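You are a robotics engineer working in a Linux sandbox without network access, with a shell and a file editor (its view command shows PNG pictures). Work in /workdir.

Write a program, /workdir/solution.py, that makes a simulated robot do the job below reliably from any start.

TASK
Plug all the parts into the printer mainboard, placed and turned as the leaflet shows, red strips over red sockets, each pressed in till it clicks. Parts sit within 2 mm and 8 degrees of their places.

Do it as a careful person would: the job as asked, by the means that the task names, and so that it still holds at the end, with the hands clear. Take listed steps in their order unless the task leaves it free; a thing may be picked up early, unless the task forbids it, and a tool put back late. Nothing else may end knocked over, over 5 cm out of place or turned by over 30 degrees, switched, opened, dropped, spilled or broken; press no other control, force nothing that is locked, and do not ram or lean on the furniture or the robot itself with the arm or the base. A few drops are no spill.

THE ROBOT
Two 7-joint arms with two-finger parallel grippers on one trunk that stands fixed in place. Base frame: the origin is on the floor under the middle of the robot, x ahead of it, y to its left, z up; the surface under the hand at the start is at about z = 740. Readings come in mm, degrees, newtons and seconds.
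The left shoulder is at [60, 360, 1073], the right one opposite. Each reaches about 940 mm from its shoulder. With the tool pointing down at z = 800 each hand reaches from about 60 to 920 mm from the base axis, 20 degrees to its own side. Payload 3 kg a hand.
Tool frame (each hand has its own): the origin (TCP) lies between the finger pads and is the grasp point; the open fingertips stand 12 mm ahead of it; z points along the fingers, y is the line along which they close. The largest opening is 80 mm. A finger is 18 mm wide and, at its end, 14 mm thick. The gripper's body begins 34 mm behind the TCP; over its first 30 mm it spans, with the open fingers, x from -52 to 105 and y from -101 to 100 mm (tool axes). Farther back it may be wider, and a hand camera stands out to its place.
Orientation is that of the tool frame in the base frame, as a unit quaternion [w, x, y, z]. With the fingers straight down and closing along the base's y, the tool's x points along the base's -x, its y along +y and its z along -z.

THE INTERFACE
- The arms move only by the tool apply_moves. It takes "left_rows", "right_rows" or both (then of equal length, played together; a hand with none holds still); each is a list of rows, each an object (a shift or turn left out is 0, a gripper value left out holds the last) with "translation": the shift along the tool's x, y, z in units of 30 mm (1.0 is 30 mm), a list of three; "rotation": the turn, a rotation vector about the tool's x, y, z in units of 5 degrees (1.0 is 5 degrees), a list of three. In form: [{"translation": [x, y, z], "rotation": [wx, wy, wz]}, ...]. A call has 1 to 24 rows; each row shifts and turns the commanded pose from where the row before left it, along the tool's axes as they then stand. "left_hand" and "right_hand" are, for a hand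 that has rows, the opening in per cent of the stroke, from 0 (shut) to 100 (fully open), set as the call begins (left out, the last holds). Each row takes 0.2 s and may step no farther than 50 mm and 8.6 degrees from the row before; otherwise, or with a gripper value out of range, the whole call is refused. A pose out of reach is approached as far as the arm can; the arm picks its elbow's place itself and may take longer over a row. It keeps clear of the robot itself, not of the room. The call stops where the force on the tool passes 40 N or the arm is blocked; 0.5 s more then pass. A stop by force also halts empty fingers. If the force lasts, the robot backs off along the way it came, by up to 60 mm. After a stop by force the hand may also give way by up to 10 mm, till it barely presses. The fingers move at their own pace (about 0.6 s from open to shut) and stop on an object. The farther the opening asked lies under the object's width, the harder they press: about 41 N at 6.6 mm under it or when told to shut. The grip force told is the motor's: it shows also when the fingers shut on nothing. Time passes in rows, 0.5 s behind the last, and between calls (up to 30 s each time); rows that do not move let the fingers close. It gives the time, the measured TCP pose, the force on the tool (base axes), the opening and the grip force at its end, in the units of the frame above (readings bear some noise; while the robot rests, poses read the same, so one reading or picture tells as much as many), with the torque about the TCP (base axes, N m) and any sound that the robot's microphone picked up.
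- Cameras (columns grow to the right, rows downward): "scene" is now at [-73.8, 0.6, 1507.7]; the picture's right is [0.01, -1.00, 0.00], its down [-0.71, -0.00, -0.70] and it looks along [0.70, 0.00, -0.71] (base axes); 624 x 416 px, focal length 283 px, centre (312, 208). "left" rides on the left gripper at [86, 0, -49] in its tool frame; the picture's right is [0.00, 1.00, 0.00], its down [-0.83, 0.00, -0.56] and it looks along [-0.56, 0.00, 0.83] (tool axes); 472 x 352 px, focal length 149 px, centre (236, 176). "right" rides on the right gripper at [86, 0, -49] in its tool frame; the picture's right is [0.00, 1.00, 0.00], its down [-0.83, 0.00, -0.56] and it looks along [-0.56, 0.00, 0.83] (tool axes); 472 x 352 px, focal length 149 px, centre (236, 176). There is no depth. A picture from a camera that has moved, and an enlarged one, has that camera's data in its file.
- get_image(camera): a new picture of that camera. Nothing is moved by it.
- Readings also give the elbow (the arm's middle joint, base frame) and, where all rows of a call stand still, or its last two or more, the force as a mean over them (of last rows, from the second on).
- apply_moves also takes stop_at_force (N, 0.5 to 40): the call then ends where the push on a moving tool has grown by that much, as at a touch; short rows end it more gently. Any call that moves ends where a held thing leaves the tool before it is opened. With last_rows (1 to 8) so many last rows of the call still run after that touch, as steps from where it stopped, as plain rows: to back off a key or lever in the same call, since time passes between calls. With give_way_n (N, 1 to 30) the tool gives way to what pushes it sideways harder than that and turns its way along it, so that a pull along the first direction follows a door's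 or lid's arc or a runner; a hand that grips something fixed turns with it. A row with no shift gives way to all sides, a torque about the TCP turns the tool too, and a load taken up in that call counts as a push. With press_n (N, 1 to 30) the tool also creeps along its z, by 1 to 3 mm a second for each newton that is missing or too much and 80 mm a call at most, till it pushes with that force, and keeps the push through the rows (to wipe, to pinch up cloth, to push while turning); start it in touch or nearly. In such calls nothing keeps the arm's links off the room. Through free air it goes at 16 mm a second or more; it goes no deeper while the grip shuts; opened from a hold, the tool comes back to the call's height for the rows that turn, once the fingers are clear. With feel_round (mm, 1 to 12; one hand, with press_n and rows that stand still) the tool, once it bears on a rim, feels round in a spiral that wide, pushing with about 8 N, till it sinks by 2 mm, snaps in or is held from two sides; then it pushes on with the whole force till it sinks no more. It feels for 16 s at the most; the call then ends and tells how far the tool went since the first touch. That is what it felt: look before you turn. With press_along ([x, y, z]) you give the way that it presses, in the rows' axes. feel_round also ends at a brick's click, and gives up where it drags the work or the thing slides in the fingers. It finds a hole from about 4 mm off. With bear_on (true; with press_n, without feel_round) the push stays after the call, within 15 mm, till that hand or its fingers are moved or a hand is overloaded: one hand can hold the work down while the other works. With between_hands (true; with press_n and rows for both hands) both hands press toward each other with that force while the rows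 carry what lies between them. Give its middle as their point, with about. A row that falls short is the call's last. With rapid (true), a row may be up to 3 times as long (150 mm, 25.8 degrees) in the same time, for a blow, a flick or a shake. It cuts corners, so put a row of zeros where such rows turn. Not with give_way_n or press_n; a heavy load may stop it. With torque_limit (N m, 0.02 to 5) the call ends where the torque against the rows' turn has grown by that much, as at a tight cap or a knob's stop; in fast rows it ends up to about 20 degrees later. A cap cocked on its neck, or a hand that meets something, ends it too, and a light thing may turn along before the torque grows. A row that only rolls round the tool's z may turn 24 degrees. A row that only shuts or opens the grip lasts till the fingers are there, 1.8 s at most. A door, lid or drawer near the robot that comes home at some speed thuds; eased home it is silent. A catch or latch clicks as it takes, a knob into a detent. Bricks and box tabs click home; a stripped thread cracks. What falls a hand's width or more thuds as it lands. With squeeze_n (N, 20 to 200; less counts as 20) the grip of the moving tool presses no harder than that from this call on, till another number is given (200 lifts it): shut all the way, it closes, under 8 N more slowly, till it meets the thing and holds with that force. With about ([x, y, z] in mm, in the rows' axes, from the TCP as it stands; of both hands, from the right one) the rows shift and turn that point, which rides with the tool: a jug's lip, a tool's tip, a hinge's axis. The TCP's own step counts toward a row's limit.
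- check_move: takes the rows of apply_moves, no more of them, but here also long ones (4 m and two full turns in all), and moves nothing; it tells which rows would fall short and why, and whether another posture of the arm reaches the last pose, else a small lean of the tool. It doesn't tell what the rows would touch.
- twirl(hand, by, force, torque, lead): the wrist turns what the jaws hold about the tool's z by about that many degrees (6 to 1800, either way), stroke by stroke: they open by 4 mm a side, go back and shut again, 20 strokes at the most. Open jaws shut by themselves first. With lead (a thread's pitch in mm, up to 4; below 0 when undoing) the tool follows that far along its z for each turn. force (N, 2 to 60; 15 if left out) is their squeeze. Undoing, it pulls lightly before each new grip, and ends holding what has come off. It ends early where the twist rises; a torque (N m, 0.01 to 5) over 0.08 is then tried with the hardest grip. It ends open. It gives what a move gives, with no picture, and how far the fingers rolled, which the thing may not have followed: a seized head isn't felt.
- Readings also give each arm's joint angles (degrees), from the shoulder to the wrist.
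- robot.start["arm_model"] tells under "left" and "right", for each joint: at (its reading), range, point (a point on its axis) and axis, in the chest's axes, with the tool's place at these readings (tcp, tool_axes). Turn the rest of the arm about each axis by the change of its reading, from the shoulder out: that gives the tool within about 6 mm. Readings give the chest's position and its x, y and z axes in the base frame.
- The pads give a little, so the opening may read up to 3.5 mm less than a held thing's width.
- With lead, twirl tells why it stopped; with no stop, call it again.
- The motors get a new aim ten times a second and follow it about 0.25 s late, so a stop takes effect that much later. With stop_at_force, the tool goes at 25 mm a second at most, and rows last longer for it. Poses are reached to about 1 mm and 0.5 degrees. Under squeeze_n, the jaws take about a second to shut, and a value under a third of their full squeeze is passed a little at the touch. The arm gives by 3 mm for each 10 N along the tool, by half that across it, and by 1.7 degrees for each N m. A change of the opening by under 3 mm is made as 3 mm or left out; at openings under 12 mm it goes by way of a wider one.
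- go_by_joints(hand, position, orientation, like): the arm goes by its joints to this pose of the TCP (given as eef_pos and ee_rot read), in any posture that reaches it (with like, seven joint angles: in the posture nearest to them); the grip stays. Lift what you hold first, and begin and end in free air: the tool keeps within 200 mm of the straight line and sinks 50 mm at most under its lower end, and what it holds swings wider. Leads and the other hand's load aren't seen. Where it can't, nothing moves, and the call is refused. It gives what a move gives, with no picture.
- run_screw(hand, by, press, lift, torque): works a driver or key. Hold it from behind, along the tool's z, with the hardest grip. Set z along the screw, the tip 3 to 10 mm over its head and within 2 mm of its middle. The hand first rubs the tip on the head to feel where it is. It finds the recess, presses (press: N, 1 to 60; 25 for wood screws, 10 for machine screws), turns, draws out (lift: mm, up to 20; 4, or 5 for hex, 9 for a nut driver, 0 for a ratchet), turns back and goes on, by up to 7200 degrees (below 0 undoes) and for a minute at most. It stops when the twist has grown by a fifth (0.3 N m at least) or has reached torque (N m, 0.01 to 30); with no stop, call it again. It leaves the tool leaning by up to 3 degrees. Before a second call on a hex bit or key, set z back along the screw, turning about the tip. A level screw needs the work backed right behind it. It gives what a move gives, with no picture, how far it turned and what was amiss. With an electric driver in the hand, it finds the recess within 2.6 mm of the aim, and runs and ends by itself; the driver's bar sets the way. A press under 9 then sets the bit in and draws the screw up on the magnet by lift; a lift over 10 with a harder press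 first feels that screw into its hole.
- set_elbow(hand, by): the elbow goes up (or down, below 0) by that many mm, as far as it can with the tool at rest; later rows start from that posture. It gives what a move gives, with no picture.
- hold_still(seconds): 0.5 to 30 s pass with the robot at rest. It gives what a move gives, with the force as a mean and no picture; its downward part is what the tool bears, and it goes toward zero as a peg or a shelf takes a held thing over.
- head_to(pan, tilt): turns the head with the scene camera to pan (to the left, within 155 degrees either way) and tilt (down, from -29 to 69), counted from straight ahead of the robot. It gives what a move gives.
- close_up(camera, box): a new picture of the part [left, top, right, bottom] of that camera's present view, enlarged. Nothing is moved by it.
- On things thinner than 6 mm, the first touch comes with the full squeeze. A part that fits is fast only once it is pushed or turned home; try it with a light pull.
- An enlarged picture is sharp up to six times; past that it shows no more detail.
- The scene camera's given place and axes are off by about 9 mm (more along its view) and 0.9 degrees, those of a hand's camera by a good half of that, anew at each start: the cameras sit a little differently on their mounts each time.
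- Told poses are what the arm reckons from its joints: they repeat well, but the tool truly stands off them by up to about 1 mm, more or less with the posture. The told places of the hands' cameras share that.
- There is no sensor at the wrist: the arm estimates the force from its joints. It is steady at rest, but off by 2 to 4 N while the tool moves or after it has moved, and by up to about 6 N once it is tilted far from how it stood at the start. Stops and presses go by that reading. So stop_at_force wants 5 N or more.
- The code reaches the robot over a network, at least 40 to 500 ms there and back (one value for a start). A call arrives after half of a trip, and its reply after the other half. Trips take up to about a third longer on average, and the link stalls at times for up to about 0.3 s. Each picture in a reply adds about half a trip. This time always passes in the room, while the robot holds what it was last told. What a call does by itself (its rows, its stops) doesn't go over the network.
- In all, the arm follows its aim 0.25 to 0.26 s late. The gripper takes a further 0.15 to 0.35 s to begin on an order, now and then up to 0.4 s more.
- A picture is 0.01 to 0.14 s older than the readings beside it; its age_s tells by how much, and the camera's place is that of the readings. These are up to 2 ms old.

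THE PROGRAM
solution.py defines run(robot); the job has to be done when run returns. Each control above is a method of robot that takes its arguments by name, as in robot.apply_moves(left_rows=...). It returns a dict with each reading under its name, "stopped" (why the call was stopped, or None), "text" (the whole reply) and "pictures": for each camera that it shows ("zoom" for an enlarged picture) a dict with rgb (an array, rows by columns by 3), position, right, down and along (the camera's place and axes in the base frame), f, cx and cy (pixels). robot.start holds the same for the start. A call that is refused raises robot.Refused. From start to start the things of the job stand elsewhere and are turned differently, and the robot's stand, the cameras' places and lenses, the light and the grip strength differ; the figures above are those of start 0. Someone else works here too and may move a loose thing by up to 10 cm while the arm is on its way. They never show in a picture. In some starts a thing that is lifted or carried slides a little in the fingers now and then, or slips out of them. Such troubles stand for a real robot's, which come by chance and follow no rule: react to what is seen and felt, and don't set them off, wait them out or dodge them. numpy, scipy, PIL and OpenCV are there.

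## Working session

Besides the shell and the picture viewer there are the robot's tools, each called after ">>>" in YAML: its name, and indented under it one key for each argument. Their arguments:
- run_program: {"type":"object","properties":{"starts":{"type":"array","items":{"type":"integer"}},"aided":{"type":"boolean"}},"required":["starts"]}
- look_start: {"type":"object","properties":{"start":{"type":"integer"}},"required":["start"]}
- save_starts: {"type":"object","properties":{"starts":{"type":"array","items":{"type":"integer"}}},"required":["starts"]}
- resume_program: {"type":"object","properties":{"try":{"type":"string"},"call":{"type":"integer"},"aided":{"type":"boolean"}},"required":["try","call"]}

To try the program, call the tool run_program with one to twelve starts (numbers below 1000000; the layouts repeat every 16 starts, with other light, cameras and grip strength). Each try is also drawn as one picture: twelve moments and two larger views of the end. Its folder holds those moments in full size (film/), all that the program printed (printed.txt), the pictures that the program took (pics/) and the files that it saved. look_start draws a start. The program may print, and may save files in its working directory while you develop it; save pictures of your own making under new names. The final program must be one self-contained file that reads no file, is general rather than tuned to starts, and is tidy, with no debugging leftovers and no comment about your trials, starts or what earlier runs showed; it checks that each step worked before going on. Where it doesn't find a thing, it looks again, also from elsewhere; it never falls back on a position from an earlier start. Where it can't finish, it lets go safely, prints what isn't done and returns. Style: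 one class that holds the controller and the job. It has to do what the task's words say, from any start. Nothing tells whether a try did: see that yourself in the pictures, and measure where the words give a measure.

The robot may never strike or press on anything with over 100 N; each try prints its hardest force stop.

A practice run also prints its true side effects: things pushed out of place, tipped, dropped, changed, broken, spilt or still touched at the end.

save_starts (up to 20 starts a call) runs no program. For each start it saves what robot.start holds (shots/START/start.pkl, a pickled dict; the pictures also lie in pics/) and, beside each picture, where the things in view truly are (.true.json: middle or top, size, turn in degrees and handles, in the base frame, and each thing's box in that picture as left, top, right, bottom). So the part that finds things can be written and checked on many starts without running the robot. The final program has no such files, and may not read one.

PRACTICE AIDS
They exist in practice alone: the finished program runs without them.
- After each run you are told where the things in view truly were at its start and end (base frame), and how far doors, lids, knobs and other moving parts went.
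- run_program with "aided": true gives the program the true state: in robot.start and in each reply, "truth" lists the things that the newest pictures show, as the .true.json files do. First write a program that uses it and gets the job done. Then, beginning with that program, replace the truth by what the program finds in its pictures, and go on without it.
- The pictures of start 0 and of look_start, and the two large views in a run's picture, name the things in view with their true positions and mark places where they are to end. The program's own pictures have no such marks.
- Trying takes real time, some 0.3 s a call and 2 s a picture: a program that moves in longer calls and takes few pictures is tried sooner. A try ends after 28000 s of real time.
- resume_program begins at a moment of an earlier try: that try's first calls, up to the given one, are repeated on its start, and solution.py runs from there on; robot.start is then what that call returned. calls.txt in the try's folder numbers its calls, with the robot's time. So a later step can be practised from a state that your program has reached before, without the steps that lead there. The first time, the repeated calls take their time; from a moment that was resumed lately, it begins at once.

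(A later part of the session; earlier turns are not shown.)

```bash
cd /workdir && cat dev/e_plan.py
```

```text
from d_search import *
# ---------------------------------------------------------------- the arms, and ways to take hold

HANDS = ("left", "right")
OTHER = {"left": "right", "right": "left"}
SIDE = {"left": 1, "right": -1}
DOWN = turn(y=180)
MOUNT = pose((86, 0, -49), np.array([[0, 1, 0], [-0.82708, 0, -0.56209], [-0.56209, 0, 0.82708]]).T)
TIP, PAD_BACK, PAD_SIDE = 12.0, -5.6, 8.9
FINGER_CLOUD = point_cloud([("", box(2 * PAD_SIDE, span, (-25, TIP))) for span in ((-14.4, -0.1), (0.1, 14.4))], 1.2)


def shoulder(hand):
    return np.array([60.0, 360.0 * SIDE[hand], 1073.0])


def posture(hand, T):
    """For the arm with its elbow up: the last joint's roll from mid-range, and the slack to the nearest limit."""
    along, flange = T[:3, 2], T[:3, 3] - 207 * T[:3, 2] - shoulder(hand)
    forearm = unit(flange * [1, 1, 0])
    for _ in range(5):
        out = unit(forearm - (forearm @ along) * along + 1e-9)
        wrist = flange - 88 * out
        span = norm(wrist)
        fold = np.arccos(min((span ** 2 + 392.8 ** 2 - 326.6 ** 2) / (2 * 392.8 * span), 1))
        pitch = np.arcsin(wrist[2] / span) - fold - np.radians(12.1)
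        forearm = unit(wrist * [1, 1, 0]) * np.cos(pitch) + [0, 0, np.sin(pitch)]
    bend = np.degrees(np.arccos(np.clip(forearm @ along, -1, 1)))
    roll = wrap(np.degrees(np.arctan2(out @ T[:3, 1], -out @ T[:3, 0])) - 45 * SIDE[hand])
    return roll, min(712 - span, span - 240, bend - 14, 163 - abs(roll))


def slack(hand, T):
    return posture(hand, T)[1]


def line(A, B, step=45.0, roll=0.0):
    """Poses a row apart from A to B, eased at both ends, that on the way roll the last joint by this much."""
    unrolled = B @ turn(z=-roll)

    def at(share):
        return between(A, unrolled, share) @ turn(z=roll * share)

    angle = 4 * max(apart(at(share), at(share + 0.25))[1] for share in (0, 0.375, 0.75))
    count = int(np.ceil(max(apart(A, B)[0] / step, angle / min(8.0, step), 1e-6)))
    strides = np.array([0.5] + [1.0] * (count - 1) + [0.5]) if count > 1 else np.ones(1)
    return [at(share) for share in np.cumsum(strides) / strides.sum()]


def gripper_boxes(width, opening, load=0.0):
    """The room that the gripper takes while it shuts from the opening to the width, and on its way in.

    Each box is (low x, high x, low y, high y, front z) in the tool's frame; it is mirrored in y and endless backward.
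    """
    inner, outer = width / 2, opening / 2
    boxes = [(-9, 9, inner, outer + 14.4, TIP), (-9, 9, inner, outer + 19, PAD_BACK), (-9, 9, inner, outer + 24, -11),
             (-11, 11, inner, outer + 28, -17), (-31, 31, 0, 101, -34), (-52, 105, 0, 20, -34), (-52, 52, 0, 52, -70)]
    return boxes + ([(-20, 20, 0, 20, TIP + load)] if load else [])


def headroom(T, boxes, points, margin):
    """How far the tool can go on along its z till it meets the table or one of the points."""
    x, y, z = apply(inverse(T), points).T
    y = np.abs(y)
    lowest = min(T[2, 3] + min(T[2, 0] * x0, T[2, 0] * x1) - abs(T[2, 1]) * y1 + T[2, 2] * front
                 for x0, x1, _, y1, front in boxes)
    room = (lowest - TABLE) / max(-T[2, 2], 0.2)
    for x0, x1, y0, y1, front in boxes:
        under = (x > x0 - margin) & (x < x1 + margin) & (y > y0 - margin) & (y < y1 + margin)
        room = min(room, z[under].min(initial=np.inf) - front)
    return room


def pinch(local):
    """Of points in the tool's frame: the middle and width of what the pads meet, and the patch that both share."""
    within = local[(np.abs(local[:, 0]) < PAD_SIDE) & (local[:, 2] > PAD_BACK) & (local[:, 2] < TIP - 0.5)]
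    if len(within) < 10:
        return 0.0, 0.0, np.zeros(2)
    low, high = within[:, 1].min(), within[:, 1].max()
    one, two = within[within[:, 1] < low + 0.9][:, ::2], within[within[:, 1] > high - 0.9][:, ::2]
    return (low + high) / 2, high - low, np.minimum(one.max(0), two.max(0)) - np.maximum(one.min(0), two.min(0))


def make_grasp(part, deepest, points):
    """The grasp that comes as near to the deepest one (in the part's frame) as the surroundings let it, if any."""
    local = apply(inverse(deepest), part.kind.cloud)
    passed = local[(np.abs(local[:, 0]) < PAD_SIDE + 1) & (local[:, 2] < TIP + 0.3), 1]
    if not len(passed):
        return None
    deepest, width, best = deepest @ shift(y=(passed.min() + passed.max()) / 2), np.ptp(passed), None
    for gap, margin in ((4.0, 3.0), (2.5, 1.5), (1.6, 0.7)):
        opening = max(width + 2 * gap, 12.0)
        short = max(0.5 - headroom(part.pose @ deepest, gripper_boxes(width, opening), points, margin), 0)
        if short > 25:
            continue
        T = deepest @ shift(z=-short)
        middle, held, patch = pinch(apply(inverse(T), part.kind.cloud))
        merit = np.sqrt(np.prod(np.clip(patch, 0, 7))) + margin
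        if patch.min() > 1.2 and patch.max() > 2.5 and abs(middle) < gap - 1 and (best is None or merit > best.merit):
            best = Record(tool=T, opening=opening, width=held, merit=merit, short=short)
        if short == 0:
            break
    return best


def top_grips(kind):
    """Tool poses, in the part's frame, that can plug the part in: from its top, shutting along its y."""
    return [shift(z=kind.tips + TIP) @ turn(z=yaw) @ DOWN for yaw in (0, 180)]


def side_grips(kind):
    """Tool poses that hold the part's lower end, with the camera on the pins' side, and leave its top free."""
    corners = [(x, 0, z) for x in (-PAD_SIDE, PAD_SIDE) for z in (PAD_BACK, TIP)]
    for yaw, lean, more in itertools.product((0, 90, 180, 270), (-8, 0, 8, 16, 24, 35, 50, 70, 90), (0, 3, 6)):
        T = turn(z=yaw) @ turn(y=90 - lean) @ shift(z=-4)
        yield shift(z=kind.split + more - apply(T, corners)[:, 2].max()) @ T


def any_grips(part):
    """Tool poses that shut along one of the part's axes, from above."""
    down = -part.pose[2, :3]
    for jaws in np.vstack([np.eye(3), -np.eye(3)]):
        if abs(jaws @ down) < 0.7:
            along = unit(down - (down @ jaws) * jaws)
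            T = pose(part.kind.middle, np.c_[np.cross(jaws, along), jaws, along])
            for lean, offset in itertools.product((0, -12, 12, -24, 24, -36, 36, -48, 48), (0, -4, 4, -8, 8, -12, 12)):
                yield T @ turn(y=lean) @ shift(offset, 0, -4)


def taking_grasp(kind, held, width, top):
    """The grasp with which the other hand takes a part, held so in fingers this far apart, by its top."""
    level = shift(z=2 * TABLE) @ inverse(held)
    return make_grasp(Record(kind=kind, pose=level @ held), top, apply(level, FINGER_CLOUD + np.sign(FINGER_CLOUD) * [0, width / 2, 0]))


def handover_pose(giver, held, grip):
    """The best pose for a hand that holds a part so, for the other to take it with this grip; and its slack."""
    taker = held @ grip
    across = unit([0, 0, 1] - taker[:3, 2])
    down = [0, 0, 1] + taker[:3, 2] + 0.02 * np.array([1, 0, 0])
    down = unit(down - (down @ across) * across)
    wanted = np.array([[0, -SIDE[giver], 0], [0, 0, -1], [SIDE[giver], 0, 0]]).T
    level = pose(axes=wanted @ np.array([across, down, np.cross(across, down)]))
    boxes, options = gripper_boxes(20, 30), []
    for yaw, roll in itertools.product((0, -15, 15, -30, 30), (0, -20, 20, -40, 40)):
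        T = turn(z=yaw) @ turn(y=roll) @ level
        T[:3, 3] = np.array([470, 0, TABLE + 105]) - T[:3, :3] @ held[:3, 3]
        lowest = min(apply(tool, [(x, side * y, z) for x0, x1, _, y, z in boxes for x in (x0, x1) for side in (-1, 1)])[:, 2].min()
                     for tool in (T, T @ taker))
        T[2, 3] += max(TABLE + 60 - lowest, 0)
        spare = min(slack(giver, T), slack(OTHER[giver], T @ taker), slack(OTHER[giver], T @ taker @ shift(z=-40)))
        options.append((min(spare, 15) - 0.1 * np.hypot(yaw, roll), spare, T))
        if spare > 15:
            break
    return max(options, key=lambda option: option[0])[:0:-1]


def settled(part, fixtures):
    """The part's pose, put square on the level or into the holder where it is seen to rest."""
    T, kind = part.pose, part.kind
    for thing in fixtures:
        for own, at in thing.kind.holders:
            for home in (thing.pose @ shift(*at) @ turn(z=yaw) for yaw in (0, 180) if own is kind):
                if np.all(np.array(apart(T, home)) < [3.5, 6]):
                    return home
    rest = min(kind.rests, key=lambda rest: norm(rest[2, :3] - T[2, :3]))
    if norm(rest[2, :3] - T[2, :3]) < np.radians(3):
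        level = turn(*np.degrees(np.cross(T[:3, :3] @ rest[2, :3], [0, 0, 1])))
        T = shift(*apply(T, kind.middle)) @ level @ shift(*-apply(T, kind.middle)) @ T
    floors = [TABLE] + [TABLE + thing.kind.floor for thing in fixtures if np.all(
        np.abs(apply(inverse(thing.pose) @ T, kind.middle)[:2]) < thing.kind.half)]
    gap = min(np.array(floors) - apply(T, kind.cloud)[:, 2].min(), key=abs)
    return shift(z=gap if gap > -2 else 0) @ T
```

```bash
cd /workdir && cat dev/f_job.py
```

```text
from e_plan import *
# ---------------------------------------------------------------- the robot and its job

HOVER = 40.0
SPOT_COLOURS = ("blue", "orange", "green", "yellow", "red")


class Assembly:
    """Finds the board and the parts, and plugs them in with both arms."""

    def __init__(self, robot):
        self.robot = robot
        self.now = robot.start
        self.aim = {hand: self.tool(hand) for hand in HANDS}
        self.mount = {hand: MOUNT for hand in HANDS}
        self.held = {hand: None for hand in HANDS}
        self.fixtures = {}
        self.loose = []
        self.seated = {}
        self.failed = []

    # ------------------------------------------------------------ moving

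    def tool(self, hand):
        w, x, y, z = self.now[f"{hand}_ee_rot"]
        return pose(self.now[f"{hand}_eef_pos"], Rotation.from_quat([x, y, z, w]).as_matrix())

    def opening(self, hand):
        return self.now[f"{hand}_grip_width"]

    def play(self, paths, openings=None, **options):
        """Leads the hands through their poses, one to a row; tells whether that ran to its end."""
        count = max(map(len, paths.values()))
        for first in range(0, count, 24):
            arguments = {f"{hand}_hand": float(np.clip(width / 0.8, 0, 100)) for hand, width in (openings or {}).items()}
            for hand, path in paths.items():
                rows = arguments[f"{hand}_rows"] = []
                for k in range(first, min(first + 24, count)):
                    goal = path[min(k, len(path) - 1)]
                    step, self.aim[hand] = inverse(self.aim[hand]) @ goal, goal
                    rows.append({"translation": list(step[:3, 3] / 30), "rotation": list(rotvec(step) / 5)})
            self.now = self.robot.apply_moves(**arguments, **options)
            if self.now["stopped"]:
                self.aim.update({hand: self.tool(hand) for hand in paths})
                return False
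        return True

    def move(self, hand, goal, step=45.0, **options):
        return self.play({hand: line(self.aim[hand], goal, step) + [goal]}, **options)

    def hone(self, hand, goal, tolerance=0.3):
        """Corrects the aim till the tool reads the goal."""
        for _ in range(3):
            distance, angle = apart(self.tool(hand), goal)
            if distance < tolerance and angle < 2 * tolerance:
                break
            self.move(hand, goal @ inverse(self.tool(hand)) @ self.aim[hand], 10.0)

    def grip(self, hand, width, **options):
        """Opens or shuts the fingers, and waits till they stand."""
        self.play({hand: [self.aim[hand]] * 3}, {hand: width}, **options)
        for _ in range(4):
            before = self.opening(hand)
            self.play({hand: [self.aim[hand]]})
            if abs(self.opening(hand) - before) < 0.4:
                break

    def things(self):
        return list(self.fixtures.values()) + self.loose + list(self.seated.values())

    def obstacles(self, near=None, but=None):
        """Points on all that stands on the table: dense ones round a place, sparse ones elsewhere."""
        points = np.vstack([np.empty((0, 3))] + [
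            apply(thing.pose, thing.kind.cloud[::1 if thing.kind.name in self.fixtures else 3])
            for thing in self.things() if thing is not but])
        sparse = (np.arange(len(points)) % 23 == 0) | ((points[:, 2] > TABLE + 50) & (np.arange(len(points)) % 3 == 0))
        if near is None:
            return points[sparse & (points[:, 2] > TABLE + 8)]
        distance = norm((points - near)[:, :2])
        return points[(points[:, 2] > TABLE + 3) & ((distance < 42) | (sparse & (distance < 220)))]

    def route(self, hand, goal):
        """A way to the goal over and past all things, on which the wrist turns the way that it can."""
        start, points = self.aim[hand], self.obstacles()
        load = 20.0 if self.held[hand] else 0.0
        boxes = gripper_boxes(0, 80, load)
        roll = posture(hand, goal)[0] - posture(hand, start)[0]
        for height, back in ((0, 0), (70, 0), (100, 0), (100, 50), (140, 100), (200, 170)):
            up, over = (shift(x=-back, z=max(TABLE + height + load - T[2, 3], 0)) @ T for T in (start, goal))
            across = line(up, over, roll=roll)
            if all(headroom(T, boxes, points, 12) > 10 for T in [up] + line(up, over, 20.0, roll)):
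                break
        rise, sink = (line(A, B) if apart(A, B)[0] > 0.1 else [] for A, B in ((start, up), (over, goal)))
        return rise + across + sink + [goal]

    def travel(self, openings=None, **goals):
        """Takes hands through free air to their goals."""
        for _ in range(3):
            if not self.play({hand: self.route(hand, goal) for hand, goal in goals.items()}, openings):
                raise RuntimeError(f"a move was stopped: {self.now['stopped']}")
            if any(apart(self.tool(hand), goal)[0] > 3 for hand, goal in goals.items()):
                self.play({hand: [goal] * 2 for hand, goal in goals.items()})
            goals = {hand: goal for hand, goal in goals.items() if np.any(np.array(apart(self.tool(hand), goal)) > [3, 2])}
            if not goals:
                return
            debug("short", [(hand, apart(self.tool(hand), goal)) for hand, goal in goals.items()], self.now["text"].split("head pan")[1][25:300])
            self.aim.update({hand: self.tool(hand) for hand in goals})
        raise RuntimeError("an arm can't reach its goal")

    def parking(self, hand):
        return pose((540, 520 * SIDE[hand], TABLE + 170)) @ turn(z=30 * SIDE[hand]) @ DOWN

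    def bring(self, hand, goal, opening=None):
        """Takes one hand to the goal, with the other one out of its way."""
        other = OTHER[hand]
        if apart(self.aim[other], self.parking(other))[0] > 20:
            self.travel(**{other: self.parking(other)})
        self.travel(None if opening is None else {hand: opening}, **{hand: goal})

    # ------------------------------------------------------------ looking

    def look(self, hand, point=None, size=60.0):
        """A picture of a hand's camera, enlarged to show that many mm round the point."""
        left, top, right, bottom = 0, 0, 472, 352
        if point is not None:
            x, y, depth = apply(inverse(self.tool(hand) @ self.mount[hand]), point)
            focal = self.robot.start["pictures"][hand]["f"]
            half = np.array([236, 176]) * np.clip(focal * size / max(depth, 1) / 352, 1 / 6, 1)
            middle = np.clip(np.array([236, 176]) + focal * np.array([x, y]) / max(depth, 1), half, [472, 352] - half)
            (left, top), (right, bottom) = middle - half, middle + half
        picture = self.robot.close_up(camera=hand, box=[float(v) for v in (left, top, right, bottom)])["pictures"]["zoom"]
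        tool = pose(self.tool(hand)[:3, 3], (told_camera(picture) @ inverse(MOUNT))[:3, :3])
        view = make_view(picture, tool @ self.mount[hand])
        view.tool, view.fingers = tool, (make_shape(finger_solids(self.opening(hand))), tool)
        return view

    def covers(self, views, near, but=None):
        """The shapes that may hide something near a point in these views."""
        reach = {thing.kind.name: 170 for thing in self.fixtures.values()}
        return [(thing.kind.shape, thing.pose) for thing in self.things() if thing is not but
                and norm(thing.pose[:3, 3] - near) < reach.get(thing.kind.name, 50)] + [view.fingers for view in views[-1:]]

    def viewpoint(self, hand, point, distance, slant, yaw):
        """A free pose, as near as may be to the one asked, from which the camera looks at the point."""
        points, boxes, options = self.obstacles(), gripper_boxes(0, 80), []
        azimuth = heading(point - shoulder(hand))
        for farther, flatter, turned in itertools.product((1, 1.3, 1.7), (0, 12, 24, 36), (0, -20, 20, -40, 40)):
            T = turn(z=azimuth + yaw + turned) @ turn(y=34 - slant - flatter) @ DOWN
            camera = T @ self.mount[hand]
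            T[:3, 3] = point - distance * farther * camera[:3, 2] - camera[:3, 3]
            options.append((60 * (farther - 1) + flatter + 0.4 * abs(turned), T))
        for _, T in sorted(options, key=lambda option: option[0]):
            if slack(hand, T) > 3 and headroom(T, boxes, points, 12) > 10:
                return T
        raise RuntimeError("a place can't be seen from near by")

    def nearer_hand(self, point):
        return "left" if point[1] > 20 else "right"

    def calibrate_on_fingers(self, hand):
        """Finds where the camera sits on the hand, from the picture of the hand's own fingers."""
        view = self.look(hand, apply(self.tool(hand), (0, 0, 0)), 125.0)
        shape, tool = view.fingers
        steps = np.arange(-18, 19, 3.0)
        poses = np.array([tool @ shift(*step) for step in itertools.product(steps, steps, steps)])
        scores = colour_scores(shape, poses, [view], 1.0)
        found = []
        for _ in range(6):
            T = poses[np.argmax(scores)]
            scores[norm(poses[:, :3, 3] - T[:3, 3]) < 5] = -np.inf
            found.append(fit(shape, T, [view], (5, 5, 3, 3, 2, 2, 1, 1), prior=(T, [30, 30, 30, 0.3, 0.1, 0.3])))
        T, score = max(found, key=lambda entry: entry[1])
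        self.mount[hand] = inverse(T) @ view.camera
        debug("fingers", hand, score, (inverse(tool) @ T)[:3, 3], rotvec(inverse(tool) @ T))
        return score > 0.35

    def calibrate_on_board(self, hand):
        """Turns the camera's mount about the fingers till the board is seen level."""
        board = self.fixtures[BOARD.name]
        self.bring(hand, self.viewpoint(hand, board.pose[:3, 3], 190, 25, 0), 80)
        view = self.look(hand, board.pose[:3, 3], 210.0)
        T = search_standing(BOARD, [view], board.pose[:3, 3], 20, heading(board.pose[:, 0]) + np.array([0]))[0]
        T, score = max((fit_standing(BOARD, T @ shift(x, y), [view], (4, 4, 3, 2, 2, 1, 1), [view.fingers], play=5.0)
                        for x, y in ((0, 0), (4, 0), (-4, 0), (0, 4), (0, -4))), key=lambda entry: entry[1])
        level = turn(*view.tool[:3, :3].T @ np.degrees(np.cross(T[:3, 2], [0, 0, 1])))
        self.mount[hand] = level @ self.mount[hand]
        board.pose = view.tool @ level @ inverse(view.tool) @ T
        debug("board", hand, score, board.pose[:3, 3], rotvec(board.pose), rotvec(level))
        return score > 0.4

    def overview(self):
        """Finds the board, the leaflet and the trays roughly, from high up."""
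        self.travel({hand: 50 for hand in HANDS}, **{
            hand: pose((480, 150 * SIDE[hand] + 30, TABLE + 290)) @ DOWN for hand in HANDS})
        for hand in HANDS:
            self.calibrate_on_fingers(hand)
        self.travel({hand: 80 for hand in HANDS}, **{
            hand: pose((540, 150 * SIDE[hand] + 30, TABLE + 330)) @ turn(y=-12) @ DOWN for hand in HANDS})
        views = [self.look(hand, (680, 30 + 100 * SIDE[hand], TABLE), 640.0) for hand in HANDS]
        yaws = np.arange(-130, -49, 10)
        T = search_standing(BOARD, views, (650, 30), 400, yaws)[0]
        self.fixtures[BOARD.name] = Record(kind=BOARD, pose=T)
        for kind, offset, reach in ((LEAFLET, (0, 190), 200), (DRIVER_TRAY, (240, 0), 120), (FUSE_TRAY, (-240, 0), 120)):
            found = search_standing(kind, views, apply(T, (*offset, 0)), reach, yaws)[0]
            self.fixtures[kind.name] = Record(kind=kind, pose=found)
        for thing in self.fixtures.values():
            debug("rough", thing.kind.name, thing.pose[:3, 3], heading(thing.pose[:, 0]))

    def refit(self, thing, views):
        kind, T = thing.kind, thing.pose
        T = climb(kind.whole, T, views, [4, 4, 0, 0, 0, 2], 1.5)[0]
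        T, score = max((fit_standing(kind, T @ shift(x, y), views, (3, 3, 2, 2, 1), play=0.7)
                        for x, y in ((0, 0), (4, 0), (-4, 0), (0, 4), (0, -4))), key=lambda entry: entry[1])
        thing.pose = T
        debug("refit", kind.name, score, T[:3, 3], heading(T[:, 0]))
        return score

    def scan(self):
        """Pictures of the table from above, piece by piece."""
        middle, views = self.fixtures[BOARD.name].pose[:3, 3], []
        for hand, x, y in (("right", -130, 0), ("right", 110, 0), ("right", 130, -300), ("right", -130, -300),
                           ("left", -130, 300), ("left", 130, 300)):
            point = middle + [x, y, 0]
            self.bring(hand, self.viewpoint(hand, point, 300, 16, -heading(point - shoulder(hand))), 80)
            views.append(self.look(hand, point, 380.0))
        return views

    def identify(self, colour, point, views):
        others, found = self.covers(views, point), []
        for kind in self.wanted():
            if kind.colour == colour:
                guesses = search(kind, point, views, 8)
                guesses += [thing.pose @ shift(*at) @ turn(z=yaw) for thing in self.fixtures.values() for yaw in (0, 180)
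                            for own, at in thing.kind.holders if own is kind and norm(apply(thing.pose, at) - point) < 22]
                found.append(recognise(kind, guesses, views, others))
        return found

    def inspect(self, spot):
        """Looks closely at a patch of colour, from two sides, and tells which part lies there and how."""
        hand, spots, views = self.nearer_hand(spot.point), [], []
        point = spot.point
        for yaw in (-35, 35) if posture(hand, self.aim[hand])[0] + 45 * SIDE[hand] > 0 else (35, -35):
            self.bring(hand, self.viewpoint(hand, point, 135, 34, yaw), 80)
            views.append(self.look(hand, point, 66.0))
            seen = colour_spots(views[-1], spot.colour, self.things())
            if seen:
                spots.append(max(seen, key=lambda s: s.area / (1 + (norm(s.point - point) / 12) ** 2)))
                point = crossing(spots)
        if not spots:
            return None
        found = self.identify(spot.colour, point, views)
        debug("inspect", spot.colour, spot.point, round(spot.area), [(f.kind.name, round(f.edges, 2), round(f.colours)) for f in found])
        best = max(found, key=lambda part: part.merit, default=None)
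        if best and best.edges > 0.4 and best.colours > 0:
            debug("  ->", best.kind.name, apply(best.pose, best.kind.middle), np.degrees(np.arccos(best.pose[2, 2])))
            shot("inspect", best.kind.shape, best.pose, views, others)
            return best

    def wanted(self):
        """The kinds of part of which not all are found."""
        known = [part.kind for part in self.loose + list(self.seated.values())]
        return [kind for kind in KINDS if sum(k is kind for k in known) < sum(k is kind for k, _ in STEPS)]

    def survey(self):
        views = self.scan()
        for thing in self.fixtures.values():
            if thing.kind is not BOARD:
                self.refit(thing, views)
        spots = [spot for view in views for colour in SPOT_COLOURS for spot in colour_spots(view, colour, self.things())
                 if min(norm((spot.point - shoulder(hand))[:2]) for hand in HANDS) < 930]
        debug("spots", len(spots))
        while self.wanted():
            colours = [kind.colour for kind in self.wanted()]
            spots = [spot for spot in spots if spot.colour in colours and not any(
                norm(np.cross(apply(part.pose, part.kind.middle) - spot.view.camera[:3, 3], spot.ray)) < 15
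                for part in self.loose)]
            if not spots:
                break
            spot = min(spots, key=lambda s: norm(s.point - self.aim[self.nearer_hand(s.point)][:3, 3])
                       + 1000 * (s.area < 70) + 600 * (s.colour == "red") + 2000 * (self.nearer_hand(s.point) == "right"))
            spots = [s for s in spots if s.colour != spot.colour or norm(s.point - spot.point) > 10]
            part = self.inspect(spot)
            if part:
                self.loose.append(part)

    # ------------------------------------------------------------ planning

    def reach(self, hand, T):
        """The arm's slack at a grasp and on its way in; a hand doesn't go far over to the other's side."""
        return min(slack(hand, T), slack(hand, T @ shift(z=-HOVER)), 260 + SIDE[hand] * T[1, 3])

    def seat(self, step, way=0):
        return self.fixtures[BOARD.name].pose @ shift(*STEPS[step][1]) @ turn(z=way)

    def best_seat(self, hand, kind, grip, steps):
        """Which of the steps a hand with this grip does best, which way round, and with how much slack."""
        options = [(min(self.reach(hand, self.seat(step, way) @ grip), 20), -step, way)
                   for step in steps for way in ((0, 180) if kind.two_way else (0,))]
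        spare, step, way = max(options)
        return spare, -step, way

    def grasps(self, part, grips, points):
        """The grasps, each with its hand, that the arms reach and the surroundings allow; the best first."""
        found = []
        for grip in grips:
            T = part.pose @ grip
            hands = [hand for hand in HANDS if T[2, 2] < -0.6 and self.reach(hand, T) > -10]
            grasp = make_grasp(part, grip, points) if hands else None
            for hand in hands if grasp else ():
                T = part.pose @ grasp.tool
                spare = self.reach(hand, T)
                failures = sum(h == hand and np.all(np.array(apart(T, U)) < [7, 15]) for h, U in self.failed)
                merit = (grasp.merit + min(spare, 15) / 10 + 8 * (-T[2, 2] - 1) + min(SIDE[hand] * T[1, 3], 0) / 150
                         - 3 * failures)
                if spare > 0:
                    found.append(Record(**{**vars(grasp), "hand": hand, "merit": merit}))
        return sorted(found, key=lambda grasp: -grasp.merit)

    def best_taking(self, giver, kind, held, width, steps):
        """The best top grip for the other hand to take a part that is held so, and to plug it in; if any."""
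        options = []
        for top in top_grips(kind):
            spare = self.best_seat(OTHER[giver], kind, top, steps)[0]
            grasp = taking_grasp(kind, held, width, top) if spare > 0 else None
            if grasp and grasp.merit > 7:
                place, room = handover_pose(giver, held, top)
                if room > 0:
                    options.append(Record(top=top, place=place, merit=grasp.merit - 11.5 + min(spare, room, 15) / 10))
        return max(options, key=lambda option: option.merit, default=None)

    def way_to_plug(self, part, steps, points):
        """The best grasp from which a part gets into the board, with that hand or passed to the other; if any."""
        kind, best = part.kind, None
        for grasp in self.grasps(part, top_grips(kind), points):
            spare = self.best_seat(grasp.hand, kind, grasp.tool, steps)[0]
            grasp.merit += 3 + min(spare, 15) / 10
            if spare > 0 and (best is None or grasp.merit > best.merit):
                best = grasp
        for grasp in self.grasps(part, side_grips(kind), points):
            if best and grasp.merit <= best.merit:
                break
            taking = self.best_taking(grasp.hand, kind, inverse(grasp.tool), grasp.width, steps)
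            if taking and (best is None or grasp.merit + taking.merit > best.merit):
                best, grasp.merit = grasp, grasp.merit + taking.merit
        return best

    # ------------------------------------------------------------ handling

    def approach(self, hand, goal):
        """The last of the way to a grasp, slowly and by feel; gives how far short it had to stop."""
        near = goal @ shift(z=-min(apart(self.aim[hand], goal)[0], 22))
        self.move(hand, near, 20.0)
        self.hone(hand, near)
        goal = goal @ inverse(self.tool(hand)) @ self.aim[hand]
        last = goal @ shift(z=-4)
        if self.play({hand: line(self.aim[hand], last, 4.0) + line(last, goal, 1.3) + [goal]}, stop_at_force=7):
            return 0.0
        debug("touch", self.now["stopped"], (inverse(goal) @ self.tool(hand))[:3, 3])
        return -(inverse(goal) @ self.tool(hand))[2, 3]

    def look_again(self, hand, part, spread):
        """Fits a part anew from where the hand stands; tells whether it is still about where it was."""
        middle = apply(part.pose, part.kind.middle)
        view = self.look(hand, middle, 50.0)
        others = self.covers([view], middle, part) + [
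            (make_shape(finger_solids(self.opening(h))), part.pose @ inverse(held.pose))
            for h, held in self.held.items() if held and h != hand]
        T = climb(part.kind.shape, part.pose, [view], [spread] * 3 + [0] * 3, 0.4)[0]
        found = max((rate(part.kind, guess, [view], (3, 2, 2, 1, 1), others, (part.pose, [spread] * 3 + [1] * 3))
                     for guess in (part.pose, T)), key=lambda entry: entry.merit)
        debug("again", part.kind.name, found.edges, found.colours, (inverse(part.pose) @ found.pose)[:3, 3], rotvec(inverse(part.pose) @ found.pose))
        shot("again", part.kind.shape, found.pose, [view], others)
        part.pose = found.pose
        return found.edges > 0.35

    def look_in_hand(self, hand):
        """Fits the held part anew; gives the picture that was taken."""
        held = self.held[hand]
        kind = held.kind
        view = self.look(hand, apply(self.tool(hand) @ held.pose, kind.middle), 50.0)
        T = view.tool @ held.pose
        found = rate(kind, T, [view], (4, 3, 2, 2, 1, 1), [view.fingers], (T, [3] * 3 + [4] * 3))
        debug("in hand", hand, kind.name, found.edges, found.colours, self.opening(hand), (inverse(T) @ found.pose)[:3, 3], rotvec(inverse(T) @ found.pose))
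        shot("in hand", kind.shape, found.pose, [view], [view.fingers])
        held.pose = inverse(view.tool) @ found.pose
        return view

    def pick(self, hand, part, grasp):
        self.bring(hand, part.pose @ grasp.tool @ shift(z=-HOVER), grasp.opening)
        if not self.look_again(hand, part, 1.5):
            raise RuntimeError(f"the {part.kind.name} isn't where it was")
        self.approach(hand, part.pose @ grasp.tool)
        self.grip(hand, 0)
        debug("gripped", self.opening(hand), grasp.width, self.now[f"{hand}_grasp_force"], self.now[f"{hand}_wrist_force"])
        self.held[hand] = Record(kind=part.kind, pose=inverse(self.tool(hand)) @ part.pose)
        self.loose = [other for other in self.loose if other is not part]
        clear = self.aim[hand] @ shift(z=-15)
        self.play({hand: line(self.aim[hand], clear, 6.0) + line(clear, clear @ shift(z=15 - HOVER), 20.0) + [clear @ shift(z=15 - HOVER)]})
        self.look_in_hand(hand)

    def pass_on(self, giver, top):
        """The other hand takes the part by its top."""
        taker, held = OTHER[giver], self.held[giver]
        T = handover_pose(giver, held.pose, top)[0]
        self.travel(**{giver: T})
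        self.look_in_hand(giver)
        part = Record(kind=held.kind, pose=self.tool(giver) @ held.pose)
        half = self.opening(giver) / 2
        fingers = point_cloud([("", box(18.8, (half, half + 14.4), (-25, TIP)) * [1, side, 1]) for side in (-1, 1)], 1.0)
        grasp = make_grasp(part, top, apply(self.tool(giver), fingers))
        if grasp is None:
            raise RuntimeError(f"the {held.kind.name} sits too deep in the fingers to be passed on")
        debug("pass", grasp.opening, grasp.short, grasp.merit)
        self.travel({taker: grasp.opening}, **{taker: part.pose @ grasp.tool @ shift(z=-HOVER)})
        if not self.look_again(taker, part, 1.5):
            raise RuntimeError(f"the {held.kind.name} isn't seen in the {giver} hand")
        self.approach(taker, part.pose @ grasp.tool)
        self.grip(taker, 0)
        debug("taken", self.opening(taker), grasp.width, self.now[f"{taker}_wrist_force"], self.now[f"{giver}_wrist_force"])
        self.grip(giver, 2 * half + 10)
        self.held = {giver: None, taker: Record(kind=held.kind, pose=inverse(self.tool(taker)) @ part.pose)}
        self.play({hand: line(self.aim[hand], self.aim[hand] @ shift(z=-40), 15.0) for hand in HANDS})

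    def plug(self, hand, step, way):
        held, board = self.held[hand], self.fixtures[BOARD.name]
        kind = held.kind

        def target(height):
            return self.seat(step, way) @ shift(z=height) @ inverse(held.pose)

        self.bring(hand, target(kind.pins + 14))
        for height in (3.0, 2.0):
            near = self.look_in_hand(hand)
            wide = self.look(hand, self.seat(step)[:3, 3], 130.0)
            others = [wide.fingers, (kind.shape, wide.tool @ held.pose)] + [(p.kind.shape, p.pose) for p in self.seated.values()]
            before = board.pose
            board.pose, score = fit_standing(BOARD, board.pose, [near, wide], (3, 2, 2, 1, 1), others, play=1.0)
            debug("board", score, (inverse(before) @ board.pose)[:3, 3], rotvec(inverse(before) @ board.pose))
            self.move(hand, target(kind.pins + height), 5.0)
            self.hone(hand, target(kind.pins + height), 0.2)
        goal = self.aim[hand]
        for k in range(int(kind.pins + 2 + 14)):
            goal = shift(z=-1) @ goal
            self.play({hand: [goal] * 2})
            off = inverse(self.seat(step, way)) @ self.tool(hand) @ held.pose
            force = self.now[f"{hand}_wrist_force"]
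            sound = [l for l in self.now["text"].split("\n") if "sound" in l or "click" in l or "heard" in l]
            debug(k, off[:3, 3], rotvec(off), force, self.now["stopped"], sound, [k for k in self.now if "sound" in k])
            if self.now["stopped"] or sound or abs(force[2]) > 33:
                break
        self.look_in_hand(hand)
        self.move(hand, self.tool(hand))
        self.grip(hand, max(self.opening(hand) + 7, 12))
        self.held[hand] = None
        self.move(hand, self.aim[hand] @ shift(z=-HOVER), 15.0)
        part = Record(kind=kind, pose=self.seat(step, way))
        self.look_again(hand, part, 1.5)
        self.seated[step] = part

    def do_step(self, kind):
        steps = [k for k, (own, _) in enumerate(STEPS) if own is kind and k not in self.seated]
        plans = [plan for part in self.loose if part.kind is kind for plan in
                 self.ways_to_plug(part, steps, self.obstacles(apply(part.pose, kind.middle), part))]
        if not plans:
            return debug("no plan", kind.name)
        plan = max(plans, key=lambda plan: plan.merit)
        debug("PLAN", kind.name, plan.part.pose[:3, 3], plan.hand, "direct" if plan.top is None else "pass", plan.step, plan.merit, plan.grasp.opening, plan.grasp.short, plan.grasp.tool[:3, 3], plan.grasp.tool[:3, 2])
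        self.pick(plan.hand, plan.part, plan.grasp)
        if plan.top is not None:
            self.pass_on(plan.hand, plan.top)
        self.plug(plan.hand if plan.top is None else OTHER[plan.hand], plan.step, plan.way)

    def run(self):
        self.overview()
        for hand in HANDS:
            self.calibrate_on_board(hand)
        self.survey()


def run(robot):
    Assembly(robot).run()
```

```bash
cd /workdir && cat dev/tools.py dev/z_debug.py dev/build.py dev/evalplan.py dev/evalrec.py dev/showrec.py dev/mkexp.py dev/replay.py; ls runs; ls /tmp/*.pkl
```

```text
import json,cv2,numpy as np,glob,pickle
np.set_printoptions(precision=2,suppress=True,linewidth=200)
def loadpic(f):
    d=json.load(open(f.replace('.png','.json')))
    for k in('position','right','down','along'): d[k]=np.array(d[k],float)
    d['rgb']=cv2.imread(f)[:,:,::-1].copy(); return d
def loadlog(d): return pickle.load(open(glob.glob(d+'/log.pkl')[0],'rb'))
def rect(p,O,U,V,ur,vr,s=6,grid=10,C=None,A=None):
    C=p['position'] if C is None else C
    A=np.array([p['right'],p['down'],p['along']]) if A is None else A
    u,v=np.meshgrid(np.arange(ur[0],ur[1],1/s),np.arange(vr[1],vr[0],-1/s))
    P=np.array(O)+u[...,None]*np.array(U)+v[...,None]*np.array(V)
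    q=(P-C)@A.T
    im=cv2.remap(p['rgb'],(p['f']*q[...,0]/q[...,2]+p['cx']-.5).astype('f4'),(p['f']*q[...,1]/q[...,2]+p['cy']-.5).astype('f4'),cv2.INTER_CUBIC)[:,:,::-1].copy()
    if grid:
        ov=im.copy()
        for g in np.arange(np.ceil(ur[0]/grid)*grid,ur[1],grid):
            x=int(round((g-ur[0])*s)); cv2.line(ov,(x,0),(x,im.shape[0]),(255,0,255),1); cv2.putText(im,'%g'%g,(x+1,10),0,.35,(255,255,255),1);cv2.putText(ov,'%g'%g,(x+1,10),0,.35,(255,255,255),1)
        for g in np.arange(np.ceil(vr[0]/grid)*grid,vr[1],grid):
            y=int(round((vr[1]-g)*s)); cv2.line(ov,(0,y),(im.shape[1],y),(255,0,255),1); cv2.putText(im,'%g'%g,(0,y-1),0,.35,(255,255,255),1);cv2.putText(ov,'%g'%g,(0,y-1),0,.35,(255,255,255),1)
        im=cv2.addWeighted(im,.55,ov,.45,0)
    return im
def montage(ims,cols,out):
    H=max(i.shape[0] for i in ims);W=max(i.shape[1] for i in ims)
    M=np.zeros(((len(ims)+cols-1)//cols*H,cols*W,3),np.uint8)
    for k,i in enumerate(ims): M[k//cols*H:k//cols*H+i.shape[0],k%cols*W:k%cols*W+i.shape[1]]=i
    cv2.imwrite(out,M)
def overlay(shape,T,view,others=(),z=2,matches=None,crop=None):
    from c_match import edge_samples
    im=cv2.resize(view.rgb.clip(0,255).astype('u1')[:,:,::-1],None,fx=z,fy=z,interpolation=cv2.INTER_CUBIC)
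    e=edge_samples(shape,T,view,2.5,others)
    P=((e.pixels+.5)*z-.5).round().astype(int)
    for u,v in P:
        if z>=3: im[v:v+2,u:u+2]=(255,0,255)
        else: im[v,u]=(255,0,255)
    if crop and len(P):
        c=(P.min(0)+P.max(0))//2; h=int(crop*z//2); c=np.clip(c,h,np.maximum(h,np.array(im.shape[1::-1])-h))
        im=im[c[1]-h:c[1]+h,c[0]-h:c[0]+h]
    return np.ascontiguousarray(im[::-1,::-1])
def calibrate_params(build,P,items,free,scales=(2,2,1,1,1),anchor=0.3,verbose=True):
    """items: list of dict(view,T); each has its own pose. Fits free params of P."""
    from c_match import match_edges,project,edge_jacobian,make_shape,apply,pose,turn
    P=dict(P)
    for sc in scales:
        S=make_shape(build(P)); dC=[]
        for k in free:
            Q=dict(P);Q[k]+=.01; dC.append((np.vstack([c for _,c in build(Q)])-S.corners)/.01)
        dC=np.array(dC).reshape(len(free),-1,3); n=len(free); blocks=[]
        for i,it in enumerate(items):
            for view in it['views']:
                m=match_edges(S,it['T'],view,sc,it.get('others',()))
                if not len(m.points): continue
                Jp=edge_jacobian(view,apply(it['T'],m.points),m.normals,it['T'][:3,3])
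                d=dC[:,m.edges[:,0]]*(1-m.share[:,None])+dC[:,m.edges[:,1]]*m.share[:,None]
                Jq=np.einsum('knc,nc->nk',d,Jp[:,:3]@it['T'][:3,:3])
                blocks.append((i,np.c_[Jq,Jp]/sc,m.offsets/sc,m.contrast*m.quality**2))
        x=np.zeros(n+6*len(items))
        for width in (4,2.5,1.5,1,.7,.7):
            H=np.diag([5.]*n+([anchor]*3+[.05]*3)*len(items)); g=np.zeros(len(x)); rs=[];ws=[]
            for i,J,o,w in blocks:
                idx=np.r_[np.arange(n),n+6*i+np.arange(6)]; r=o-J@x[idx]
                W=w/(1+(r/width)**2)**2; H[np.ix_(idx,idx)]+=J.T@(J*W[:,None]); g[idx]+=J.T@(W*o); rs.append(r);ws.append(w)
            x=np.linalg.solve(H,g)
        for k,d in zip(free,x): P[k]+=d
        for i,it in enumerate(items):
            s=x[n+6*i:n+6*i+6]; it['T']=pose(it['T'][:3,3]+s[:3],turn(*s[3:])[:3,:3]@it['T'][:3,:3])
        rs=np.concatenate(rs);ws=np.concatenate(ws)
        if verbose: print('scale',sc,'median |r| %.3f'%np.median(np.abs(rs[ws>.4])),'good',(ws>.4).sum(),len(ws))
    print({k:round(float(P[k]),2) for k in free})
    return P
def loaddata(s,run='011'):
    from a_geom import Record
    D=pickle.load(open('/workdir/runs/%s_start%d/data.pkl'%(run,s),'rb'))
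    un=lambda v:Record(rgb=v['rgb'].astype('f4'),lens=v['lens'],camera=v['camera'],tool=v['tool'],cache={})
    D['scan']=[un(v) for v in D['scan']]
    for p in D['parts']: p['views']=[un(v) for v in p['views']]
    return D
import pickle, time, traceback, os
np.set_printoptions(precision=2, suppress=True, linewidth=220)
class Log:
    def __init__(s, robot):
        s._r = robot; s.start = robot.start; s.Refused = robot.Refused; s.log = [('start', {}, robot.start)]; s.t = robot.start.get('time', 0)
    def __getattr__(s, n):
        def f(**k):
            o = getattr(s._r, n)(**k); s.log.append((n, k, o)); s.t = o.get('time', s.t); return o
        return f
STATE = Record(log=None, lines=[], shots=[], job=None)
def debug(*a):
    def f(x):
        if isinstance(x, (float, np.floating)): return '%.2f' % x
        return str(x).replace('np.float64', '').replace('np.float32', '')
    line = '[%d %.0f] ' % (len(STATE.log.log), STATE.log.t) + ' '.join(map(f, a))
    STATE.lines.append(line)
    if os.environ.get('VERBOSE'): print(line)
def shot(name, shape, T, views, others=()):
    STATE.shots.append((name, len(STATE.log.log), shape, T, [Record(rgb=v.rgb.astype('u1'), lens=v.lens, camera=v.camera) for v in views], others))
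def save_all():
    open('debug.txt', 'w').write('\n'.join(STATE.lines) + '\n')
    pickle.dump(STATE.log.log, open('log.pkl', 'wb'))
    j = STATE.job
    dump = lambda t: (t.kind.name, t.pose)
    pickle.dump(dict(mount=j.mount, fixtures=[dump(t) for t in j.fixtures.values()], loose=[dump(t) for t in j.loose],
                     seated={k: dump(t) for k, t in j.seated.items()}), open('state.pkl', 'wb'))
    tiles = []
    for name, n, shape, T, views, others in STATE.shots:
        for v in views:
            P = edge_samples(shape, T, v, 2.5, others).pixels
            im = v.rgb[:, :, ::-1].copy()
            for u, w in P.round().astype(int): im[w, u] = (255, 0, 255)
            c = np.clip(((P.min(0) + P.max(0)) / 2 if len(P) else np.array([236, 176])).astype(int), 130, [342, 222])
            im = np.ascontiguousarray(im[c[1] - 130:c[1] + 130, c[0] - 130:c[0] + 130][::-1, ::-1])
            cv2.putText(im, '%d %s' % (n, name), (2, 12), 0, .45, (0, 0, 0), 3); cv2.putText(im, '%d %s' % (n, name), (2, 12), 0, .45, (255, 255, 255), 1)
            tiles.append(im)
    for k in range(0, len(tiles), 28):
        t = tiles[k:k + 28]; t += [np.zeros_like(t[0])] * (-len(t) % 7)
        cv2.imwrite('shots%d.png' % (k // 28), np.vstack([np.hstack(t[i:i + 7]) for i in range(0, len(t), 7)]))
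def run(robot):
    STATE.log = Log(robot); STATE.job = Assembly(STATE.log)
    try:
        (experiment if 'experiment' in globals() else Assembly.run)(STATE.job)
    except BaseException:
        print(traceback.format_exc()[-700:]); STATE.lines.append(traceback.format_exc())
    finally:
        save_all()
"""build.py [final | experiment.py]: concatenates the modules into solution.py (dev: with the logging wrapper)."""
import sys,re,ast
D='/workdir/dev/'; arg=sys.argv[1] if len(sys.argv)>1 else ''
parts=[re.sub(r'^from [a-f]_\w+ import \*\n','',open(D+n+'.py').read(),flags=re.M).strip('\n') for n in('a_geom','b_models','c_match','d_search','e_plan','f_job')]
src='\n\n\n'.join(parts)+'\n'
if arg=='final':
    lines=src.split('\n')
    for node in ast.walk(ast.parse(src)):
        if isinstance(node,ast.Expr) and isinstance(node.value,ast.Call) and getattr(node.value.func,'id','') in('debug','shot'):
            for k in range(node.lineno-1,node.end_lineno): lines[k]=None
    src='\n'.join(l for l in lines if l is not None)
else:
    src+='\n\n'+open(D+'z_debug.py').read()+('\n'+open(arg).read() if arg else '')
compile(src,'solution.py','exec'); open('/workdir/solution.py','w').write(src); print(len(src.split('\n')),'lines')
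import sys
from evalrec import *
for s in map(int,sys.argv[1:]):
    D=loaddata(s); job=world(D); job.failed=[]
    job.loose=[Record(kind=K[o['found'][0][0]],pose=o['found'][0][1]) for o in pickle.load(open('/tmp/rec_%d.pkl'%s,'rb')) if o['found']]
    for p in job.loose: p.pose=settled(p,job.fixtures.values())
    out=[]; t=time.time()
    for p in job.loose:
        steps=[k for k,(own,_) in enumerate(STEPS) if own is p.kind]; pts=job.obstacles(apply(p.pose,p.kind.middle),p)
        g=job.way_to_plug(p,steps,pts)
        if g is None or g.merit<7:
            r=job.grasps(p,any_grips(p),pts)
            out.append('%s(%d,%d,%d) %s/%s'%(p.kind.name[:4],*apply(p.pose,p.kind.middle)-[0,0,740],'%.1f'%g.merit if g else '-','%.1f'%r[0].merit if r else 'NONE'))
    print(s,'%.0fs'%(time.time()-t),' | '.join(out),flush=True)
"""evalrec.py STARTS...: recognition on the dataset; writes /tmp/rec_S.pkl"""
import sys,time,os
os.environ['OMP_NUM_THREADS']='1';os.environ['OPENBLAS_NUM_THREADS']='1'
from tools import *
from e_plan import *
import f_job
cv2.setNumThreads(1)
f_job.debug=lambda*a:None; f_job.shot=lambda*a:None
K={k.name:k for k in KINDS+[BOARD,LEAFLET,DRIVER_TRAY,FUSE_TRAY]}
def world(D):
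    job=f_job.Assembly.__new__(f_job.Assembly); job.loose=[]; job.seated={}; job.fixtures={}
    for n,T in D['fixtures']:
        e=[e for e in D['truth'] if e['name'].endswith(n)][0]
        if 'tray' in n: T=pose((*e['centre'][:2],TABLE))@turn(z=e['yaw'])
        job.fixtures[n]=Record(kind=K[n],pose=T)
    return job
def colour_of(p):
    n=p['truth']['name']
    if n!='blade fuse': return K[n].colour
    def a(c):
        t=0
        for v in p['views']:
            u,w=project(v,np.array(p['truth']['centre'])).astype(int); t+=colour_map(v,c)[max(w-25,0):w+25,max(u-25,0):u+25].sum()
        return t
    return max(('yellow','blue','red'),key=a)
def error(f,e):
    if f is None: return 99,99,99
    if f.kind.name.split()[-1]!=e['name'].split()[-1]: return 88,88,88
    c=apply(f.pose,f.kind.middle); tilt=np.degrees(np.arccos(np.clip(f.pose[2,2],-1,1)))
    ys=[abs(wrap(heading((f.pose@turn(z=w))[:,0])-e['yaw'])) for w in ((0,180) if f.kind.two_way else (0,))]
    return norm(c-e['centre']),abs(tilt-e['tilt']),min(ys) if abs(f.pose[2,0])<.99 else 0
if __name__=='__main__':
  for s in map(int,sys.argv[1:]):
    D=loaddata(s); job=world(D); out=[]
    for i,p in enumerate(D['parts']):
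        t=time.time(); e=p['truth']; views=p['views']; col=colour_of(p)
        for v in views: v.fingers=(make_shape(finger_solids(80)),v.tool)
        point=np.array(e['centre'])+[2,2,0]; spots=[]
        for v in views:
            seen=colour_spots(v,col,job.things())
            if seen: spots.append(max(seen,key=lambda s:s.area/(1+(norm(s.point-point)/12)**2))); point=crossing(spots)
        found=sorted(job.identify(col,point,views),key=lambda f:-f.merit) if spots else []
        f=found[0] if found else None; er=error(f,e)
        out.append(dict(i=i,err=er,t=time.time()-t,col=col,found=[(g.kind.name,g.pose,g.share,g.colours,g.merit) for g in found],truth=e))
    pickle.dump(out,open('/tmp/rec_%d.pkl'%s,'wb'))
import sys
from evalrec import *
ims=[];T=[];good={}
for s in map(int,sys.argv[1:]):
    D=loaddata(s)
    for o in pickle.load(open('/tmp/rec_%d.pkl'%s,'rb')):
        e=o['err']; T.append(o['t']); f=o['found']
        if e[0]<2.2 and e[1]<5 and e[2]<7: good.setdefault(f[0][0],[]).append((f[0][2],f[0][3],f[0][4],f[0][4]-f[1][4] if len(f)>1 else 0,e[0])); continue
        print(len(ims),s,o['i'],o['truth']['name'],o['truth']['tilt'],np.round(e,1),[(n[:7],round(float(a),2),int(b),int(c)) for n,_,a,b,c in f[:2]])
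        two=[overlay(K[f[0][0]].shape,f[0][1],v,z=1,crop=200) if f else v.rgb.astype('u1')[76:276,136:336,::-1][::-1,::-1] for v in D['parts'][o['i']]['views']]
        im=np.hstack([cv2.resize(x,(200,200)) for x in two]); cv2.putText(im,str(len(ims)),(3,14),0,.5,(0,0,255),2); ims.append(im)
for n,g in good.items(): g=np.array(g); print(n,len(g),'min',g.min(0)[:4],'med',np.median(g,0))
print('time',np.mean(T))
if ims: montage(ims[:24],4,'/tmp/m.png')
"""mkexp.py OUT 'body' RUN...: an experiment that starts from the saved state of a run with the same start."""
import sys,pickle,numpy as np
D={}
for r in sys.argv[3:]:
    st=pickle.load(open(r+'/state.pkl','rb')); s=pickle.load(open(r+'/log.pkl','rb'))[0][2]
    l=lambda T:np.round(T,5).tolist()
    D[round(s['left_eef_pos'][0])]=dict(mount={h:l(T) for h,T in st['mount'].items()},fixtures=[(n,l(T)) for n,T in st['fixtures']],loose=[(n,l(T)) for n,T in st['loose']])
open(sys.argv[1],'w').write('''SAVED=%r
def experiment(self):
    d=SAVED[min(SAVED,key=lambda k:abs(k-self.now['left_eef_pos'][0]))]; K={k.name:k for k in KINDS+[BOARD,LEAFLET,DRIVER_TRAY,FUSE_TRAY]}
    A=lambda T:pose(np.array(T)[:3,3],Rotation.from_matrix(np.array(T)[:3,:3]).as_matrix())
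    self.mount={h:A(T) for h,T in d['mount'].items()}
    self.fixtures={n:Record(kind=K[n],pose=A(T)) for n,T in d['fixtures']}; self.loose=[Record(kind=K[n],pose=A(T)) for n,T in d['loose']]
%s
'''%(D,sys.argv[2]))
"""replay.py RUN_DIR: runs solution.py (dev build) on the recorded replies; output goes to /tmp/replay."""
import sys,os,pickle,importlib.util
import numpy as np
class End(BaseException): pass
class Replay:
    class Refused(Exception): pass
    def __init__(s,log): s.log=log; s.start=log[0][2]; s.k=0
    def __getattr__(s,n):
        def f(**k):
            s.k+=1
            if s.k>=len(s.log) or s.log[s.k][0]!=n: raise End('diverged at %d: %s'%(s.k,n))
            return s.log[s.k][2]
        return f
def load():
    spec=importlib.util.spec_from_file_location('solution','/workdir/solution.py'); m=importlib.util.module_from_spec(spec); spec.loader.exec_module(m); return m
if __name__=='__main__':
    log=pickle.load(open(sys.argv[1]+'/log.pkl','rb')); os.makedirs('/tmp/replay',exist_ok=True); os.chdir('/tmp/replay'); os.environ['VERBOSE']='1'
    load().run(Replay(log))
002_start1
003_start1
004_start1
005_start1
006_start16
006_start18
006_start19
006_start20
006_start21
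006_start22
006_start23
006_start24
006_start25
006_start26
006_start27
006_start28
007_start1
008_start1
009_start0
009_start1
009_start12
009_start5
010_start1
010_start12
011_start32
011_start33
011_start34
011_start35
011_start36
011_start37
011_start38
011_start39
011_start40
011_start41
011_start42
011_start43
/tmp/board.pkl
/tmp/board2.pkl
/tmp/col.pkl
/tmp/parts.pkl
/tmp/parts2.pkl
/tmp/rec_32.pkl
/tmp/rec_33.pkl
/tmp/rec_34.pkl
/tmp/rec_35.pkl
/tmp/rec_36.pkl
/tmp/rec_37.pkl
/tmp/rec_38.pkl
/tmp/rec_39.pkl
/tmp/rec_40.pkl
/tmp/rec_41.pkl
/tmp/rec_42.pkl
/tmp/rec_43.pkl
```

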